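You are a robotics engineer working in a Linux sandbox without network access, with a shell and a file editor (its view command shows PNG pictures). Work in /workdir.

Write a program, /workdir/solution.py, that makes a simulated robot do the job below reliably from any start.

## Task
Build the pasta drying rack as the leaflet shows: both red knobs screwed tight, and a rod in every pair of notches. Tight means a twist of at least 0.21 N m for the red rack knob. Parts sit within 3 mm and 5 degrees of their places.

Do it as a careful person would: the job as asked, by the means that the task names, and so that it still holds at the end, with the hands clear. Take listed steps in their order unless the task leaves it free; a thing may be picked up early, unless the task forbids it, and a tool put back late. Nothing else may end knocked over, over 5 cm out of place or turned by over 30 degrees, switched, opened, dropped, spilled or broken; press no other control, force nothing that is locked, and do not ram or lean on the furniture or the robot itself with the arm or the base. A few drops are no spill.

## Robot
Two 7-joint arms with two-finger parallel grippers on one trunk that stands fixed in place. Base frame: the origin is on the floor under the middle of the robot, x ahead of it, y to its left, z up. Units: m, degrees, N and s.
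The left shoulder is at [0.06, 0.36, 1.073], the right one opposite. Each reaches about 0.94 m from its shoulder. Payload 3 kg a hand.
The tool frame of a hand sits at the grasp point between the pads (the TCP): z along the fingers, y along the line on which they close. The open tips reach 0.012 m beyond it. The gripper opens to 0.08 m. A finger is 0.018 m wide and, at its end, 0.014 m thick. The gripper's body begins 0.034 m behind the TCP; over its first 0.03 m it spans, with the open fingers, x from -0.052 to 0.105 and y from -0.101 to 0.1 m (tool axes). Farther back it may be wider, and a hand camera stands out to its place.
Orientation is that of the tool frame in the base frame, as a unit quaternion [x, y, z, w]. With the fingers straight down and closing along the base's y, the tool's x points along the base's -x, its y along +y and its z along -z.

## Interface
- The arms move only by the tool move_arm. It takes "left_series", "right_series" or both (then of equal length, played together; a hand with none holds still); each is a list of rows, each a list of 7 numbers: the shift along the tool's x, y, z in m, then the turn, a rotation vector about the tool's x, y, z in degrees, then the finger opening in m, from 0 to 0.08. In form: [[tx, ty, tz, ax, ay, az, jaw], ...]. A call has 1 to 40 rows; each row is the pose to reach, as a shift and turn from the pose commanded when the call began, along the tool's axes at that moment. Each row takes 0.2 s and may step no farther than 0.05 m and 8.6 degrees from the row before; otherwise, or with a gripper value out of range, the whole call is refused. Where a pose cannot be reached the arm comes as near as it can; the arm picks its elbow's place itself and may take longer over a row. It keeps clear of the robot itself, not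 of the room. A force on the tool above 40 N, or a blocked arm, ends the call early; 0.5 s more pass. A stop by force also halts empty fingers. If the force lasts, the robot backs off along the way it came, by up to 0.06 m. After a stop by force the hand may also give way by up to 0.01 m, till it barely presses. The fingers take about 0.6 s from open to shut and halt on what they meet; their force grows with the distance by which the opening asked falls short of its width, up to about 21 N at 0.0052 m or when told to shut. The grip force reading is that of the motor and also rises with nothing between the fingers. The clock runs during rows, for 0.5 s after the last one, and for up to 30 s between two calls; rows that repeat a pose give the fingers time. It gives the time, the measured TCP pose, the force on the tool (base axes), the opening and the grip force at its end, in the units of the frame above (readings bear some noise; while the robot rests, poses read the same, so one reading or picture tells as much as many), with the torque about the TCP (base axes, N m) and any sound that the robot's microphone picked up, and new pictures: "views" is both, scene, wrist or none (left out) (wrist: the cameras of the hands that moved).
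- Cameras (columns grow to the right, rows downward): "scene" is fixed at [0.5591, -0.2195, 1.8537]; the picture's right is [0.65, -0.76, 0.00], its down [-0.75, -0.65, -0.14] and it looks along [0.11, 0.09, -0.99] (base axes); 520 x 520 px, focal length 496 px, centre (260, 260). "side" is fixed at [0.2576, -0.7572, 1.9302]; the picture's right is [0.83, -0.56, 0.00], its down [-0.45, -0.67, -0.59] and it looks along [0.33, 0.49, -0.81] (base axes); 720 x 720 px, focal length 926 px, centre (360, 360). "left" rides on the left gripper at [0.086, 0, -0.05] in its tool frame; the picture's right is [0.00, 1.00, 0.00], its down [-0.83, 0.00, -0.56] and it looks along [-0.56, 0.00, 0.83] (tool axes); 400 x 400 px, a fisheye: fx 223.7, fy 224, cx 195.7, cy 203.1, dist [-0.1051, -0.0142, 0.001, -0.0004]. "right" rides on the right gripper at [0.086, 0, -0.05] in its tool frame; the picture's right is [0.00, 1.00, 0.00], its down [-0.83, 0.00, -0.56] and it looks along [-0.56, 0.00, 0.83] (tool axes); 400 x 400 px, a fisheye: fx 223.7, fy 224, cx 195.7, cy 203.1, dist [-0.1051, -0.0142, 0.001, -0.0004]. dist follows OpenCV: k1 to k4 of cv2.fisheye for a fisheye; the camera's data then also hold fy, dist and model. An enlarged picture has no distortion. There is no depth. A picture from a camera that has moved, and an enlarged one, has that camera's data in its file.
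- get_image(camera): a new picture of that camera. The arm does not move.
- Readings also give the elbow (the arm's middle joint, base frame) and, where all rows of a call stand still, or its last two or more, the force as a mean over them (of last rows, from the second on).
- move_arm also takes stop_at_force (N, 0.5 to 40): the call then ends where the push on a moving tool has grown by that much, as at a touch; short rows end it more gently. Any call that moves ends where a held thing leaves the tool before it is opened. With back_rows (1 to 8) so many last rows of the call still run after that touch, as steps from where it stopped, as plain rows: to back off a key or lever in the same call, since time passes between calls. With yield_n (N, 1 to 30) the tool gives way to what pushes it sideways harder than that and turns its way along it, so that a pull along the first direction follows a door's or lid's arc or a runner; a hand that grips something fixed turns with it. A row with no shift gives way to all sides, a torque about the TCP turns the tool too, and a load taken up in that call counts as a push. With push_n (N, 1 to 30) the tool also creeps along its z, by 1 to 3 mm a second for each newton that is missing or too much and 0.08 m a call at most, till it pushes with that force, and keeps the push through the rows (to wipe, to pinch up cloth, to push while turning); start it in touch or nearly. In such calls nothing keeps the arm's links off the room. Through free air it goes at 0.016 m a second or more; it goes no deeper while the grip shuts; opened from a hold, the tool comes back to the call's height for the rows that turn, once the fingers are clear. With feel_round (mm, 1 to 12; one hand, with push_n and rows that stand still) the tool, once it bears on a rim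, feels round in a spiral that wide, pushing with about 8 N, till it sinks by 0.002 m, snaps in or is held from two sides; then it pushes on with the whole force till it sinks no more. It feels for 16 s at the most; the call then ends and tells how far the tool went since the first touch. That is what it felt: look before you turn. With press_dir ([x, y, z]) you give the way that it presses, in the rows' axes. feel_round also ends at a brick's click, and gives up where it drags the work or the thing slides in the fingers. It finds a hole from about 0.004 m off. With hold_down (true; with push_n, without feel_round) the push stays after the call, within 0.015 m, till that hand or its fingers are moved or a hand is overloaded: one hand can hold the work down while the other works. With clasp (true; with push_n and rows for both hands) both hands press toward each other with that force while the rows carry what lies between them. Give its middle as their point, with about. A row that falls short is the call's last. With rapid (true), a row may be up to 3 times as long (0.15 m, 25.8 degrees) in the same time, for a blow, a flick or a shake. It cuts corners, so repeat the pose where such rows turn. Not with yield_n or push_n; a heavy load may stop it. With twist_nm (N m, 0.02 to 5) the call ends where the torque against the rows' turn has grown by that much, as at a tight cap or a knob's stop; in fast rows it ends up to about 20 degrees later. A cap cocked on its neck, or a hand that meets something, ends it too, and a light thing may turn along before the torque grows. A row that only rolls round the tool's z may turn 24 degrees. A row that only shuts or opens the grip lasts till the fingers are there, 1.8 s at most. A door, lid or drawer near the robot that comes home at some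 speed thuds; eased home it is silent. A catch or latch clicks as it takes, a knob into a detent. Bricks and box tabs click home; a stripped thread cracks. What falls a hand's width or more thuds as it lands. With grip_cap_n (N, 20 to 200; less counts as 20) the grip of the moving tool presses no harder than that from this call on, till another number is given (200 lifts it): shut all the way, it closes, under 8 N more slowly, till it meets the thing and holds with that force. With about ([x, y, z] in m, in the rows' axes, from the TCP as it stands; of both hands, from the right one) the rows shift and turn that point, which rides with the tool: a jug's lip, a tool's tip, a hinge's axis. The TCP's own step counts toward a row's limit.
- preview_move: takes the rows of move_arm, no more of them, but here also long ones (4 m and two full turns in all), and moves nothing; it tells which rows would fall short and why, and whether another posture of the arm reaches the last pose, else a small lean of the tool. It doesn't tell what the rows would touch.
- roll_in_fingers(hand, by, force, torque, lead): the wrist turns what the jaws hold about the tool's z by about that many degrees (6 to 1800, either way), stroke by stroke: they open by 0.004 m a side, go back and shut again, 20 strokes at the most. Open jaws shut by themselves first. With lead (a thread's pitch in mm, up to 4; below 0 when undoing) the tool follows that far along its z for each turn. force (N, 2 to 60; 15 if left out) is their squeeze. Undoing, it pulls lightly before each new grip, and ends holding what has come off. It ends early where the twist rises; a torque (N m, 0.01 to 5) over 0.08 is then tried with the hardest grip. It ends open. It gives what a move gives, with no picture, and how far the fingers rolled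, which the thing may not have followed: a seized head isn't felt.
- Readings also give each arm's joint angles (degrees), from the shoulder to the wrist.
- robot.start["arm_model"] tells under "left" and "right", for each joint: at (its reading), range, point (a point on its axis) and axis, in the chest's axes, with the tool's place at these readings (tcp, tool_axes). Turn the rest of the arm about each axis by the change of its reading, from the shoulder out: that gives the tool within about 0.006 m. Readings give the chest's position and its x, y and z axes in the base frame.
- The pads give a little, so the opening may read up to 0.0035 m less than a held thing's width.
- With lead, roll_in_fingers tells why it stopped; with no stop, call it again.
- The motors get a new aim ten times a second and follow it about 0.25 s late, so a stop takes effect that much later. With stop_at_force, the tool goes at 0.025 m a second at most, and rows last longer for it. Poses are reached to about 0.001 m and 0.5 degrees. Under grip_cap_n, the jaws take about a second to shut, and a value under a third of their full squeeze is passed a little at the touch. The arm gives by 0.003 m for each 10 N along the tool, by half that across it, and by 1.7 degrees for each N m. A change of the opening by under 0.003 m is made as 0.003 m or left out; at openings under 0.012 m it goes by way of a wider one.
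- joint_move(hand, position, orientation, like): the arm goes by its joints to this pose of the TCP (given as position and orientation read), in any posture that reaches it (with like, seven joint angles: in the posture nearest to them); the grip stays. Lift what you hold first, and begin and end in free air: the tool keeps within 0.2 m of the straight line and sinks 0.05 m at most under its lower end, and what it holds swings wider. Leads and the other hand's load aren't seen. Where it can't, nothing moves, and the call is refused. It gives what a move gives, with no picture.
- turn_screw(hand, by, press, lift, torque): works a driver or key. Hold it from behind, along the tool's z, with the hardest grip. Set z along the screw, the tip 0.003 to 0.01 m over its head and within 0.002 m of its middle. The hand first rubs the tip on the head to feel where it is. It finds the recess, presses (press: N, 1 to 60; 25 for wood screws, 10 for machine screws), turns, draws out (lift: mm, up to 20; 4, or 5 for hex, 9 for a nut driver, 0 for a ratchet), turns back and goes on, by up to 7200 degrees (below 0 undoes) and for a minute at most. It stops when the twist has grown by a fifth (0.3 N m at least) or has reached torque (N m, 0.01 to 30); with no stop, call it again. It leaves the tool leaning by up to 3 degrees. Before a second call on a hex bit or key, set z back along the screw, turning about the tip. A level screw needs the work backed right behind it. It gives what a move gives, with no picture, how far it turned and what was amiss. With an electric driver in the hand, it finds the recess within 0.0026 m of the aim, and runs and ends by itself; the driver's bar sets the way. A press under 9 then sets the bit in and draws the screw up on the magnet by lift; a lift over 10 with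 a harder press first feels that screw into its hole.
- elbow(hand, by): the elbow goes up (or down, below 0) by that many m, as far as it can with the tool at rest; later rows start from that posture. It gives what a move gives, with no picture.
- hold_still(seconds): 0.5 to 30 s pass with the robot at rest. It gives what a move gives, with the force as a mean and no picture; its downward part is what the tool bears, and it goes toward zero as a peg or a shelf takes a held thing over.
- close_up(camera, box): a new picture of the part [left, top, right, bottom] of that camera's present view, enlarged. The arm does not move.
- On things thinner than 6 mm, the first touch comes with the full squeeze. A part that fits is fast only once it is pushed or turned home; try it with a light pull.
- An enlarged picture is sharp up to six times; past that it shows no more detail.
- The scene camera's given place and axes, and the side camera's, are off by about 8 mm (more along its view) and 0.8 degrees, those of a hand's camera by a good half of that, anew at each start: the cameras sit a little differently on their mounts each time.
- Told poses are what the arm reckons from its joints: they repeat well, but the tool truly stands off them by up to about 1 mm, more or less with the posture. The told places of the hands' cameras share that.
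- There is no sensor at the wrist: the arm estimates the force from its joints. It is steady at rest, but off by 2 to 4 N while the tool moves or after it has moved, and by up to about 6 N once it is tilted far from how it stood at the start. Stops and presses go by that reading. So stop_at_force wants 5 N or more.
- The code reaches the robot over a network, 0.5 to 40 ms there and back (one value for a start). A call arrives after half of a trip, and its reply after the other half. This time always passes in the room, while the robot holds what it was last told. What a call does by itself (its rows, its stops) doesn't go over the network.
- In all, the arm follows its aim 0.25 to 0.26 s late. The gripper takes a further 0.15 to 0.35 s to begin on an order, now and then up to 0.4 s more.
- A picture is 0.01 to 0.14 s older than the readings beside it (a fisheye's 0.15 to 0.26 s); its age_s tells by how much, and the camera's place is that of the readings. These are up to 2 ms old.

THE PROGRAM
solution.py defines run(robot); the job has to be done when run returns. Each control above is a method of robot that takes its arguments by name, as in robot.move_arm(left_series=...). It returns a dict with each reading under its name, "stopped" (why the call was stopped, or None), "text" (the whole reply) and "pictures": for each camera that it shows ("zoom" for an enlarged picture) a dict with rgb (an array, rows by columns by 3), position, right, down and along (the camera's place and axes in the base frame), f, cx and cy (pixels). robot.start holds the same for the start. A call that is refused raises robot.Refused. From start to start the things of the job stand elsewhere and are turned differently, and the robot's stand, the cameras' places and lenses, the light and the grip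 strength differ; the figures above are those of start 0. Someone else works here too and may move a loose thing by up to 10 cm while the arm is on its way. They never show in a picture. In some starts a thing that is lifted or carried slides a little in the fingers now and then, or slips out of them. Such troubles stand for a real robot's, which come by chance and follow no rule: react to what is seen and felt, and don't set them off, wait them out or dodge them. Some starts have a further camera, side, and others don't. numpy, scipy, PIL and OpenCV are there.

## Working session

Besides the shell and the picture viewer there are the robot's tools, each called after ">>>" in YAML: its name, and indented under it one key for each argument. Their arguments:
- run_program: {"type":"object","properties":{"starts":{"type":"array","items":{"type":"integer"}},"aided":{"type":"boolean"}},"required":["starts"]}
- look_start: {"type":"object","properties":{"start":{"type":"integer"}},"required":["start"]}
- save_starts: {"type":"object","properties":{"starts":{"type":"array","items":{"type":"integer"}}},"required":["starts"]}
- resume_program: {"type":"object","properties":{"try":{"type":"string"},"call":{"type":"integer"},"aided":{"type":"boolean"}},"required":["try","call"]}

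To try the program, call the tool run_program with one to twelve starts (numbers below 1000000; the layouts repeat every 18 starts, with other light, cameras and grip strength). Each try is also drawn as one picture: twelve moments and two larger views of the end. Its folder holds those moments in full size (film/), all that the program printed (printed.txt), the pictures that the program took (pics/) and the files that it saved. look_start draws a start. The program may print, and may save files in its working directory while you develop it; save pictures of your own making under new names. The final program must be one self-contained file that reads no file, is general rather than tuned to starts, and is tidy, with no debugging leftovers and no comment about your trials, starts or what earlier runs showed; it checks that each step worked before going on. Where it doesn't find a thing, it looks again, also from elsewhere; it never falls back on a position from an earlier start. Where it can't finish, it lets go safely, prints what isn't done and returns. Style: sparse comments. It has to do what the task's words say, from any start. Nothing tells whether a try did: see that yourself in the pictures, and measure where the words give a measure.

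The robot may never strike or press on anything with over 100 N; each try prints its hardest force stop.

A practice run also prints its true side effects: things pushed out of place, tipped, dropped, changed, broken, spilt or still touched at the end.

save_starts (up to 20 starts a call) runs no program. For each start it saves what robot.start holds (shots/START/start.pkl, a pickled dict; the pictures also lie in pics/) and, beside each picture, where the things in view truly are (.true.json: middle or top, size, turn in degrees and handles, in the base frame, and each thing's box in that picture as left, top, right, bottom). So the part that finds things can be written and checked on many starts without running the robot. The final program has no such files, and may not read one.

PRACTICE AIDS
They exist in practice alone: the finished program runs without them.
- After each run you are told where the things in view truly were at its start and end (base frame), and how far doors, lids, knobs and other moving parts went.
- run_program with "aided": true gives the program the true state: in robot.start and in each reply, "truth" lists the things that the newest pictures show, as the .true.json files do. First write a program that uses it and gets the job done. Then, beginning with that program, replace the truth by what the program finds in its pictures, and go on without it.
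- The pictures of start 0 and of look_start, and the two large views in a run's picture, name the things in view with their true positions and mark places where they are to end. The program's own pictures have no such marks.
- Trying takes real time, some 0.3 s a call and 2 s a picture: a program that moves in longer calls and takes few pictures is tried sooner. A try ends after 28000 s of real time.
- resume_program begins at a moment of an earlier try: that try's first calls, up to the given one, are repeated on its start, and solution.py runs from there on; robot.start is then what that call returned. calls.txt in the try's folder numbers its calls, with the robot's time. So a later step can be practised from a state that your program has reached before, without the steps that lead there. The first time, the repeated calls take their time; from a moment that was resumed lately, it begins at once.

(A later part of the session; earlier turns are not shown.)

```bash
cd /workdir; cat src/g_job.py
```

```text
# ---------------------------------------------------------------- the job

TAPS = sorted(itertools.product(range(-3, 4), range(-2, 3)), key=lambda tap: tap[0] ** 2 + 1.8 * tap[1] ** 2)
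WIDTHS = {UPRIGHT: (0.018, 0.026), RAIL: (0.009, 0.029), KNOB: (0.018, 0.031), ROD: (0.005, 0.012)}
SLIDING = (0.004, 0.0007, 0.004, 0.7, 4, 0.7)
STEADY = (0.001, 0.0005, 0.001, 0.5, 1, 0.5)
PITCH, KNOB_GRIP_Z = 0.001, 0.0185
FIRM, TIGHT = 0.25, 0.35


class Job(Lookout):
    def __init__(self, robot):
        super().__init__(robot)
        self.tight, self.true, self.pushes = set(), set(), 0

    def take(self, arm, part, hold):
        """Looks once more, grips the part and lifts it."""
        shape = part.shape
        arm.opening = OPENING[shape]
        self.travel(arm, hold @ shift(z=-HOVER))
        seen, grasp = self.confirm(arm, part), inverse(hold) @ squared(part).pose
        if shape is KNOB:
            hold = shift(*(seen.middle - part.middle) * (1, 1, 0)) @ hold
        else:
            hold = squared(seen).pose @ inverse(grasp)
        part.put(seen.pose)
        arm.settle(hold @ shift(z=-0.028), 0.02)
        if arm.move(hold, step=0.005, stop_at_force=10):
            self.snags.append(hold)
            raise Setback(f"the fingers met something beside the {shape.name}")
        if not WIDTHS[shape][0] < arm.grip(0) < WIDTHS[shape][1]:
            raise Setback(f"the fingers missed the {shape.name}")
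        self.loose.remove(part)
        arm.load, arm.grasp = shape, grasp
        arm.move(shift(z=0.035) @ arm.tool, step=0.01)

    def check_load(self, arm, views, spread):
        """Measures how the load sits in the fingers."""
        guesses = slid(arm.carried) if spread is SLIDING else [arm.carried]
        held, backed = best_fit(guesses, views, spread, arm.tool, enough=0.75)
        if backed < self.sure(arm.load) - 0.06:
            raise Setback(f"the {arm.load.name} has slipped")
        arm.grasp = inverse(arm.tool) @ held.pose

    def check_target(self, arm, part, views, spread, frame=None):
        """Measures, in the same views as the load, the part that is to take it."""
        seen, backed = fit(part, views, spread, frame, [arm.carried, *self.screens(part)])
        if backed < 0.5:
            raise Setback(f"the {part.shape.name} is not where it was")
        return seen

    def carry(self, arm, pose):
        """Takes the load to a pose and looks whether it has slid on the way."""
        for _ in range(2):
            self.travel(arm, pose @ inverse(arm.grasp))
            arm.rest()
            view = arm.look_at_load()
            self.check_load(arm, [view], SLIDING)
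            if np.linalg.norm(arm.carried.corners - apply(pose, arm.load.corners), axis=1).max() < 0.005:
                break
        return view

    def release(self, arm, opening=None):
        part = arm.carried
        arm.grip(opening or OPENING[arm.load])
        arm.load = None
        self.loose.append(part)
        arm.move(arm.tool @ shift(z=-0.02), arm.drawn_in(arm.tool @ shift(z=-HOVER)), step=0.012)
        return part

    def insert(self, arm, goal, entry, pitch):
        """Lowers the load into goal; where it meets the rim, entry above goal, it taps round about."""
        frame = turn(z=heading((goal @ inverse(arm.grasp))[:3, 0]))
        for tap in TAPS:
            aim = shift(*apply(frame, (*tap, 0)) * pitch) @ goal
            arm.bring(shift(z=entry + 0.003) @ aim)
            arm.lower(0.009, 6)
            if arm.carried.pose[2, 3] < goal[2, 3] + entry - 0.003:
                arm.lower(arm.carried.pose[2, 3] - goal[2, 3] + 0.004, 6 if arm.load is KNOB else 10)
                if arm.carried.pose[2, 3] < goal[2, 3] + 0.0025:
                    return
            arm.move(shift(z=goal[2, 3] + entry + 0.003 - arm.carried.pose[2, 3]) @ arm.tool, step=0.005)
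        raise Setback(f"the {arm.load.name} does not go home")

    def set_upright(self, arm, place, goal):
        self.carry(arm, shift(z=0.04) @ goal)
        arm.bring(shift(z=0.026) @ goal)
        arm.rest()
        views = [arm.look(arm.carried.corners), arm.look(apply(goal, block((-0.012, -0.012, -0.008), (0.012, 0.012, 0.035))))]
        self.check_load(arm, views, STEADY)
        base = self.check_target(arm, self.base, views, (0.002, 0.002, 0, 0, 0, 0.4))
        self.insert(arm, base.pose @ inverse(self.base.pose) @ goal, -FOOT_Z, 0.0008)
        self.loose.remove(self.release(arm))

    def below(self, place, shape):
        return next(other for other in PLACES if other.shape is shape and other.offset[0, 3] == place.offset[0, 3])

    def set_rail(self, arm, place, goal):
        upright = self.below(place, UPRIGHT).on(self.base)
        aside = goal[:3, 1] * np.sign(goal[:3, 1] @ (arm.shoulder - goal[:3, 3]))
        views = [self.carry(arm, shift(*0.035 * aside + 0.042 * UP) @ goal)]
        views += [arm.look(apply(arm.carried.pose, block((-0.03, -0.013, 0), (0.03, 0.013, RAIL_Z)))),
                  arm.look(apply(upright.pose, block((-0.015, -0.015, 0.13), (0.015, 0.015, STUD_Z))))]
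        self.check_load(arm, views[:2], STEADY)
        seen = self.check_target(arm, upright, views[::2], (0.001, 0.001, 0.0002, 0.7, 0.7, 2), upright.pose)
        twisted = heading((inverse(upright.pose) @ seen.pose)[:3, 0])
        aim = flat(*apply(seen.pose, (0, 0, TENON_Z))[:2], goal[2, 3], heading(goal[:3, 0]) + twisted)
        arm.bring(shift(z=0.038) @ aim)
        self.insert(arm, aim, TENON_Z - RAIL_SEAT_Z, 0.0008)
        arm.move(shift(*arm.carried.pose[:3, 3]) @ turn(z=-twisted) @ shift(*-arm.carried.pose[:3, 3]) @ arm.tool, angle=2)
        self.loose.remove(self.release(arm))

    def find_stud(self, arm, place, view):
        upright = self.below(place, UPRIGHT).on(self.base)
        rail = self.below(place, RAIL).on(self.base)
        rail = self.check_target(arm, rail, [view], (0.002, 0.002, 0.0002, 0.3, 0.3, 3))
        upright = Part(UPRIGHT, rail.pose @ turn(z=-90) @ shift(z=-RAIL_SEAT_Z))
        seen, _ = fit(upright, [view], (0.0006, 0.0006, 0, 0, 0, 3), screens=[arm.carried, rail])
        return apply(seen.pose, (0, 0, STUD_Z))

    def set_knob(self, arm, place, goal):
        self.carry(arm, shift(z=0.032) @ goal)
        view = arm.look(np.vstack([arm.carried.corners, apply(goal, ring(0.02, 0))]))
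        self.check_load(arm, [view], STEADY)
        stud, idle = self.find_stud(arm, place, view), [arm.twist]
        self.insert(arm, flat(*stud - 0.006 * UP, heading(goal[:3, 0])), 0.006, 0.0015)
        arm.load = None
        self.filled.append(place)
        self.screw(arm, place, np.r_[stud[:2], goal[2, 3] + KNOB_GRIP_Z], idle)

    def turn_knob(self, arm, axis, angle, step, press=0.0, **options):
        """Turns the hand clockwise about a vertical axis, following the thread."""
        back = inverse(arm.tool)
        rows = [shift(*axis - (press + PITCH * turned / 360) * UP) @ turn(z=-turned) @ shift(*-axis) @ arm.tool
                for turned in np.linspace(0, angle, int(np.ceil(angle / step)) + 1)[1:]]
        return arm.play([untwist(back @ row) for row in rows], **options)

    def regrip_knob(self, arm, axis):
        """Opens the fingers, winds the wrist back and grips again; gives the twists read with empty fingers."""
        arm.grip(0.038)
        back = arm.winding(arm.tool) - 140
        arm.play([(0, 0, 0, 0, 0, angle) for angle in np.linspace(0, back, int(abs(back) // 22) + 2)[1:]])
        idle = [arm.twist]
        arm.move(hand_pose(axis, arm.mid_yaw(axis) + 140))
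        idle.append(arm.twist)
        if not WIDTHS[KNOB][0] < arm.grip(0) < WIDTHS[KNOB][1]:
            raise Setback("the fingers missed the knob")
        return idle

    def screw(self, arm, place, axis, idle):
        """Turns the gripped knob down stroke by stroke, and then in small steps until it is tight."""
        turned, twists = 0, []
        while turned < 3600:
            before = arm.winding(arm.tool)
            met = self.turn_knob(arm, axis, min(275, before + 125), 7, 0.001 if turned < 400 else 0.0003, twist_nm=0.25)
            idle += [] if met else [arm.twist]
            for step in range(9 if met else 0):
                self.turn_knob(arm, axis, 2.5, 2.5)
                arm.rest()
                twists.append(arm.twist - np.median(idle))
                if sum(twist > FIRM for twist in twists) >= 5 or step and min(twists[-2:]) > TIGHT:
                    arm.grip(0.038)
                    arm.move(shift(z=0.05) @ arm.tool, step=0.012)
                    return self.check_knob(arm, place)
                if step and max(twists[-2:]) < 0.12:
                    break
            turned += max(60, before - arm.winding(arm.tool))
            if arm.winding(arm.tool) < -100 or met and max(twists[-2:]) > 0.12:
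                idle += self.regrip_knob(arm, axis)
        raise Setback("the knob does not get tight")

    def check_knob(self, arm, place):
        """A knob that is tight has to sit down on its rail."""
        arm.rest()
        knob = place.on(self.base)
        view = arm.look(np.vstack([knob.corners, apply(knob.pose, ring(0.04, 0))]))
        rail = self.sight(self.below(place, RAIL), [view], (0.003, 0.003, 0.0002, 0.3, 0.3, 4))
        if not rail:
            raise Setback("the rail is not where it was")
        knob = Part(KNOB, rail.pose @ shift(z=RAIL_Z))
        seen, backed = fit(knob, [view], (0.0004, 0.0004, 0.003, 0, 0, 0))
        if backed < 0.5 or seen.pose[2, 3] > knob.pose[2, 3] + 0.002:
            raise Setback("the knob does not sit on its rail")
        self.tight.add(place)

    def tighten(self, place):
        """Goes on with a knob that is already on its stud."""
        knob = place.on(self.base)
        arm = self.arms_for(knob)[0]
        arm.opening = 0.038
        self.travel(arm, hand_pose(knob.middle + 0.06 * UP, arm.mid_yaw(knob.middle) + 60))
        arm.rest()
        view = arm.look(np.vstack([knob.corners, apply(knob.pose, ring(0.04, 0.01))]))
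        seen, backed = fit(Part(KNOB, shift(z=0.003) @ knob.pose), [view], (0.001, 0.001, 0.004, 0, 0, 0))
        if backed < 0.5:
            raise Setback("the knob is not on its stud")
        axis = np.r_[seen.pose[:2, 3], knob.pose[2, 3] + KNOB_GRIP_Z]
        if arm.move(hand_pose(axis, arm.mid_yaw(axis) + 60), step=0.005, stop_at_force=8):
            raise Setback("the fingers met something beside the knob")
        self.screw(arm, place, axis, self.regrip_knob(arm, axis))

    def square(self, place):
        """Turns a rail, which the tightening has twisted along, back across the base."""
        rail = place.on(self.base)
        things = [thing for thing in self.things() if apart(thing.pose, rail.pose) > 0.001]
        options = [(self.strain(arm, hold, OPENING[RAIL], things, rail) + effort, arm, hold) for arm in self.arms
                   for along, effort in [(-0.069, 0), (0.069, 0), (-0.043, 0.5), (0.043, 0.5)] for spin in (0, 180)
                   for hold in [rail.pose @ hand_pose((along, 0, RAIL_Z), spin)]]
        strain, arm, hold = min(options, key=lambda option: option[0])
        grasp, aim = inverse(rail.pose) @ hold, 0.0
        for number in range(5):
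            seen = self.sight(place, [self.rack_view(arm)], (0.002, 0.002, 0.0005, 0.5, 0.5, 4))
            if not seen:
                raise Setback("the rail is not where it was")
            error = wrap(heading(seen.pose[:3, 0]) - heading(place.on(self.base).pose[:3, 0]), 180)
            if abs(error) < 0.5 + 0.2 * number or strain == np.inf or number == 4:
                break
            aim = np.clip(aim - error, -3, 3) if number else 0.0
            arm.opening = OPENING[RAIL]
            self.travel(arm, shift(z=0.04) @ seen.pose @ grasp)
            if arm.move(seen.pose @ grasp, step=0.005, stop_at_force=8):
                raise Setback("the fingers met something beside the rail")
            arm.grip(0)
            arm.move(seen.pose @ turn(z=aim - error) @ grasp, step=0.002, angle=1.5, stop_at_force=12)
            arm.grip(OPENING[RAIL])
            arm.move(shift(z=0.04) @ arm.tool, step=0.012)
        self.true.add(place)

    def measure_rails(self, arm):
        view = self.rack_view(arm)
        self.rails = [self.sight(place, [view]) for place in PLACES if place.shape is RAIL]
        if not all(self.rails):
            raise Setback("a rail is not where it was")
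        return view

    def set_rod(self, arm, place, goal):
        goal = self.notches(place) @ inverse(place.on(self.base).pose) @ goal
        view = self.carry(arm, shift(z=0.022) @ goal)
        rail = min(self.rails, key=lambda one: np.linalg.norm(one.middle - view.eye))
        notch = apply(rail.pose, (place.offset[1, 3], 0, ROD_Z))
        views = [view, arm.look(notch + block((-0.025, -0.025, -0.01), (0.025, 0.025, 0.03)))]
        self.check_load(arm, views, STEADY)
        seen = self.check_target(arm, rail, views, (0.0015, 0.0015, 0.001, 0.3, 0.3, 0.3), shift(*notch))
        goal = shift(*apply(seen.pose, (place.offset[1, 3], 0, ROD_Z)) - notch) @ goal
        arm.bring(shift(z=0.012) @ goal)
        arm.lower(0.012, 6)
        rod = self.release(arm)
        if not self.in_notches(place, [self.measure_rails(arm)]):
            raise Setback("a rod missed its notches")
        self.loose.remove(rod)

    def mount(self, place):
        """Fills a place with the handiest loose part; tells whether there was one."""
        parts = [part for part in self.loose if part.shape is place.shape]
        for part in sorted(parts, key=lambda one: (self.stored(one), -round(one.middle[2] / 0.03), one.middle[0])):
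            plan = self.plan_mounting(part, place)
            if plan:
                arm, hold, goal = plan
                if place.shape is ROD and not self.rails:
                    self.measure_rails(arm)
                self.take(arm, part, hold)
                {UPRIGHT: self.set_upright, RAIL: self.set_rail, KNOB: self.set_knob, ROD: self.set_rod}[part.shape](
                    arm, place, goal)
                if place not in self.filled:
                    self.filled.append(place)
                return True
        return False

    def put_down(self, arm, pose):
        self.travel(arm, shift(z=0.035) @ pose @ inverse(arm.grasp))
        arm.rest()
        with contextlib.suppress(Setback):
            self.check_load(arm, [arm.look_at_load()], SLIDING)
            arm.bring(shift(z=0.02) @ pose)
        lowest = min(arm.carried.lowest + 0.001, arm.body(arm.tool, OPENING[arm.load])[:, 2].min() - 0.0015)
        arm.lower(lowest - self.table, 6)
        return self.release(arm)

    def set_aside(self, part):
        """Takes a part to a bare spot, turning a knob over on the way; tells whether there was a way to."""
        plan = None if part.standing else self.plan_set_down(part)
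        if plan:
            arm, hold, pose = plan
            self.take(arm, part, hold)
            part = self.put_down(arm, pose)
            self.follow(part)
        return bool(plan)

    def follow(self, part):
        """Sees how a part has come to lie."""
        self.examine(part)
        if part not in self.loose:
            raise Setback(f"the {part.shape.name} is not where it was expected")

    def slide(self, part):
        """Slides a part, with the fingertips on its top, away from what leaves no room for a grip."""
        things, floor = self.things(part), self.floor(*part.middle[:2])
        points, top = apply(part.pose, part.shape.cover), apply(part.pose, part.shape.points)[:, 2].max()
        beside = [thing for thing in things if thing.high[2] > part.lowest + 0.003]

        def room(step):
            moved = points + step
            if self.floor(*(part.middle + 1.3 * step)[:2]) != floor or read_plan(self.ground, moved).min() <= 0:
                return 0
            return min(thing.distance(moved).min() for thing in beside)

        step = max(np.vstack([ring(0.03, 0), ring(0.015, 0)]), key=room)
        yaw = heading(level(part)[:3, 0])
        options = [(max(self.strain(arm, pose, 0, things, part) for pose in (tool, shift(*step) @ tool)) + abs(lean) / 8,
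                    arm, tool) for arm in self.arms for spin in range(0, 360, 90) for lean in (0, -8, 8, -16, 16)
                   for tool in [hand_pose((*part.middle[:2], top), yaw + spin, lean) @ shift(z=-0.012 - abs(lean) / 6000)]]
        strain, arm, tool = min(options, key=lambda option: option[0])
        if strain == np.inf or top > floor + 0.04 or room(step) < room(0 * step) + 0.005:
            return False
        arm.opening = 0.036
        self.travel(arm, shift(z=HOVER) @ tool)
        seen = self.confirm(arm, part)
        arm.grip(0)
        arm.move(shift(*seen.middle - part.middle + 0.006 * UP) @ tool)
        if not arm.lower(0.012, 6):
            raise Setback(f"the fingers missed the {part.shape.name}")
        arm.move(shift(*step) @ arm.tool, step=0.003, stop_at_force=15)
        arm.move(shift(z=0.04) @ arm.tool, step=0.01)
        part.put(shift(*step) @ seen.pose)
        self.follow(part)
        return True

    def tip(self, rail):
        """Tips a rail over one of its long edges, toward its foot; tells whether there was room to."""
        on_side = rail.tilt < 135
        half, height = (RAIL_Z / 2, 2 * RAIL.high[1]) if on_side else (RAIL.high[1], RAIL_Z)
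        pivot = flat(*rail.middle[:2], self.table, heading(rail.pose[:3, 2 if on_side else 1])) @ shift(x=-half)
        fallen = resting(RAIL, rail.pose, *apply(pivot, (-height, 0, 0))[:2], self.table)
        things, swept = self.things(rail), apply(fallen.pose, RAIL.cover)
        if rail.lowest > self.table + 0.005 or min(thing.distance(swept).min() for thing in things) < 0.006:
            return False
        edge = [apply(turn(y=-angle), (2 * half, 0, height)) + (0.009, 0, 0.006) for angle in range(0, 65, 5)]
        options = [(max(self.strain(arm, pose, 0.016, things, rail) for pose in (poses[0], poses[-1])), arm, poses)
                   for arm in self.arms for yaw in (0, 180)
                   for poses in [[pivot @ hand_pose(point, yaw) for point in [edge[0] + (0.007, 0, 0), *edge]]]]
        strain, arm, poses = min(options, key=lambda option: option[0])
        if strain == np.inf or read_plan(self.ground, fallen.middle[None])[0] < 0.015:
            return False
        arm.opening = 0.016
        self.travel(arm, shift(z=HOVER) @ poses[0])
        change = shift(*(self.confirm(arm, rail).middle - rail.middle) * (1, 1, 0))
        pivot, poses = change @ pivot, [change @ pose for pose in poses]
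        arm.move(shift(z=0.03) @ poses[0])
        if arm.move(poses[0], step=0.005, stop_at_force=8) or arm.move(*poses[1:], stop_at_force=12):
            raise Setback("the rail does not tip")
        arm.move(shift(z=0.05) @ arm.tool)
        rail.put(resting(RAIL, rail.pose, *apply(pivot, (-height / 2, 0, 0))[:2], self.table).pose)
        self.follow(rail)
        return True

    def pushing_hands(self, spot):
        """Ways to put both open fingers against the base at a spot, as (effort, arm, tool pose in the base's frame)."""
        finger = FINGER_POINTS + (0, 0.04, 0)
        for yaw, lean, roll in itertools.product((0, 180), (0, -10, 10, -20, 20, -30), (0, 8, -8)):
            hand = hand_pose((0, 0, 0), yaw, lean, roll)
            fingers = apply(hand, np.vstack([finger, finger * (1, -1, 1)]))
            z = BASE.low[2] + 0.005 - fingers[:, 2].min()
            effort = abs(lean) / 20 + abs(roll) / 8 + 20 * max(0, -hand[0, 2])
            hand = spot @ shift(-fingers[fingers[:, 2] + z < 0.003, 0].max(), 0, z) @ hand
            for arm in self.arms:
                yield effort + 4 * max(0, 1 - arm.slack(self.base.pose @ hand) / 0.04), arm, hand

    def plan_push(self, planner):
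        """The arm, its pose in the base's frame and its way for the most useful push that can be done, or None."""
        things, before = self.things(self.base), self.base.pose
        for push in planner.first_pushes()[:80]:
            spot, steps = planner.motion(*push)
            for _, arm, hand in sorted(self.pushing_hands(spot), key=lambda option: option[0]):
                # Fingers that lean over the base would wedge it against the table, unless they rise as they push.
                overhang = -hand[:3, 2] @ spot[:3, 0]
                way = steps[:4] if overhang > 0.05 else steps
                poses = [before @ shift(*-0.007 * spot[:3, 0]) @ hand, before @ hand]
                poses += [shift(z=min(0.003, 0.009 * max(0, overhang)) * (i + 1)) @ before @ step @ hand
                          for i, step in enumerate(way)]
                if abs(arm.winding(poses[0]) - arm.winding(poses[-1])) < 90 and all(
                        self.strain(arm, pose, 0.08, things, Part(BASE, base)) < 4.5
                        for pose, base in [(poses[0], before), (poses[-1], before @ way[-1])]):
                    return arm, hand, spot, poses, 0.002 if overhang > 0.05 else 0.004
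        return None

    def push_base(self):
        """Gives the base one push toward where it is handy; tells whether there was a useful one."""
        planner = PushPlanner(self)
        plan = planner.shortfall(*planner.start) > 0 and self.plan_push(planner)
        if plan:
            arm, hand, spot, poses, pace = plan
            self.pushes, arm.opening, self.rails = self.pushes + 1, 0.08, None
            self.travel(arm, poses[0] @ shift(z=-0.05))
            if arm.move(poses[0], step=0.005, stop_at_force=10):
                raise Setback("the fingers met something beside the base")
            arm.move(*poses[1:], step=pace, angle=400 * pace, stop_at_force=22)
            pushed = arm.tool @ inverse(hand)
            self.base = Part(BASE, flat(*pushed[:2, 3], self.base.pose[2, 3], heading(pushed[:3, 0])))
            clear = shift(*-0.006 * (self.base.pose @ spot)[:3, 0]) @ arm.tool
            arm.move(clear, arm.drawn_in(clear @ shift(z=-0.06)), step=0.015)
            self.measure_base(arm, (self.base.pose @ spot)[:3, 1])
        return bool(plan)

    def crowded(self, part):
        """Whether the rack will be in the way of the hand that takes this part."""
        things = self.things(part) + [place.on(self.base) for place in PLACES[:6] if place not in self.filled]

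        def ease(obstacles):
            return min(effort + self.strain(self.left, hold, OPENING[part.shape], obstacles, part)
                       for effort, hold in holds(part, middle_only=True))

        return ease(things) > ease(self.things(part)) + 2.5

    def advance(self):
        """Does the next step; tells whether there was one."""
        for part in self.loose:
            if part.shape in (RAIL, KNOB) and part.tilt > 40 and (part.shape is RAIL and self.tip(part) or self.set_aside(part)):
                return True
        if self.pushes < 14 and len(self.filled) < len(PLACES) and self.push_base():
            return True
        for part in self.loose:
            if part.shape in (RAIL, KNOB) and not self.filled and self.crowded(part) and self.set_aside(part):
                return True
        for place in self.filled:
            if place.shape is KNOB and place not in self.tight:
                self.tighten(place)
                return True
        for shape, arm in (UPRIGHT, self.left), (RAIL, self.left), (KNOB, self.left), (ROD, self.right):
            empty = [place for place in PLACES if place.shape is shape and place not in self.filled]
            askew = [place for place in self.filled if place.shape is RAIL and place not in self.true]
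            if shape is ROD and askew:
                self.square(askew[0])
                return True
            if empty:
                away = np.sign(self.base.pose[:3, 1] @ (self.base.middle - arm.shoulder))
                place = max(empty, key=lambda one: (away * one.offset[1, 3],
                                                    np.linalg.norm(one.on(self.base).middle - arm.shoulder)))
                parts = [part for part in self.loose if part.shape is shape]
                if self.mount(place) or any(map(self.set_aside, parts)) or any(map(self.slide, parts)):
                    return True
                raise Setback(f"no {shape.name} can be taken" if not self.missing(shape) else f"a {shape.name} was not found")
        return False

    def let_go(self):
        """Frees both hands, setting down what they carry."""
        for arm in self.arms:
            if arm.load and arm.gap < WIDTHS[arm.load][0]:
                arm.load = None
            if arm.load:
                arm.move(arm.drawn_in(shift(z=0.035) @ arm.tool), step=0.01)
                held, things = arm.carried, self.things() + [place.on(self.base) for place in PLACES]
                spots = self.free_spots(arm, held, things)
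                for _, pose in self.set_downs(arm, arm.load, arm.grasp, arm.tool, spots, things):
                    if self.strain(arm, pose @ inverse(arm.grasp), OPENING[arm.load], things) < np.inf:
                        self.put_down(arm, pose)
                        break
            elif arm.tool[2, 3] < arm.home[2, 3] - 0.05:
                arm.grip(min(0.08, max(0.015, arm.gap + 0.01 * (arm.opening == 0))))
                arm.move(arm.drawn_in(arm.tool @ shift(z=-0.04)), step=0.01)

    def park(self):
        for arm in self.arms:
            self.travel(arm, arm.home)

    def undone(self):
        empty = [place.shape.name for place in PLACES if place not in self.filled]
        report = [f"{empty.count(name)} x {name} not in place" for name in dict.fromkeys(empty)]
        return report + ["a knob is not tight" for place in self.filled if place.shape is KNOB and place not in self.tight]

    def build(self):
        for arm in self.arms:
            arm.move(arm.drawn_in(shift(z=max(0, arm.home[2, 3] - arm.tool[2, 3])) @ arm.tool))
        for _ in range(12):
            try:
                self.let_go()
                self.review()
                for _ in range(60):
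                    if not self.advance():
                        self.inspect_rack()
                        if not self.undone():
                            return
            except Setback as setback:
                print(f"setback: {setback}")
                self.doubt, self.rails = self.doubt + 0.3, None
                self.tight &= set(self.filled)


def run(robot):
    job = Job(robot)
    job.build()
    for step in job.let_go, job.park:
        try:
            step()
        except Setback as setback:
            print(f"setback: {setback}")
    print("not done: " + "; ".join(job.undone()) if job.undone() else "the rack is built")
```

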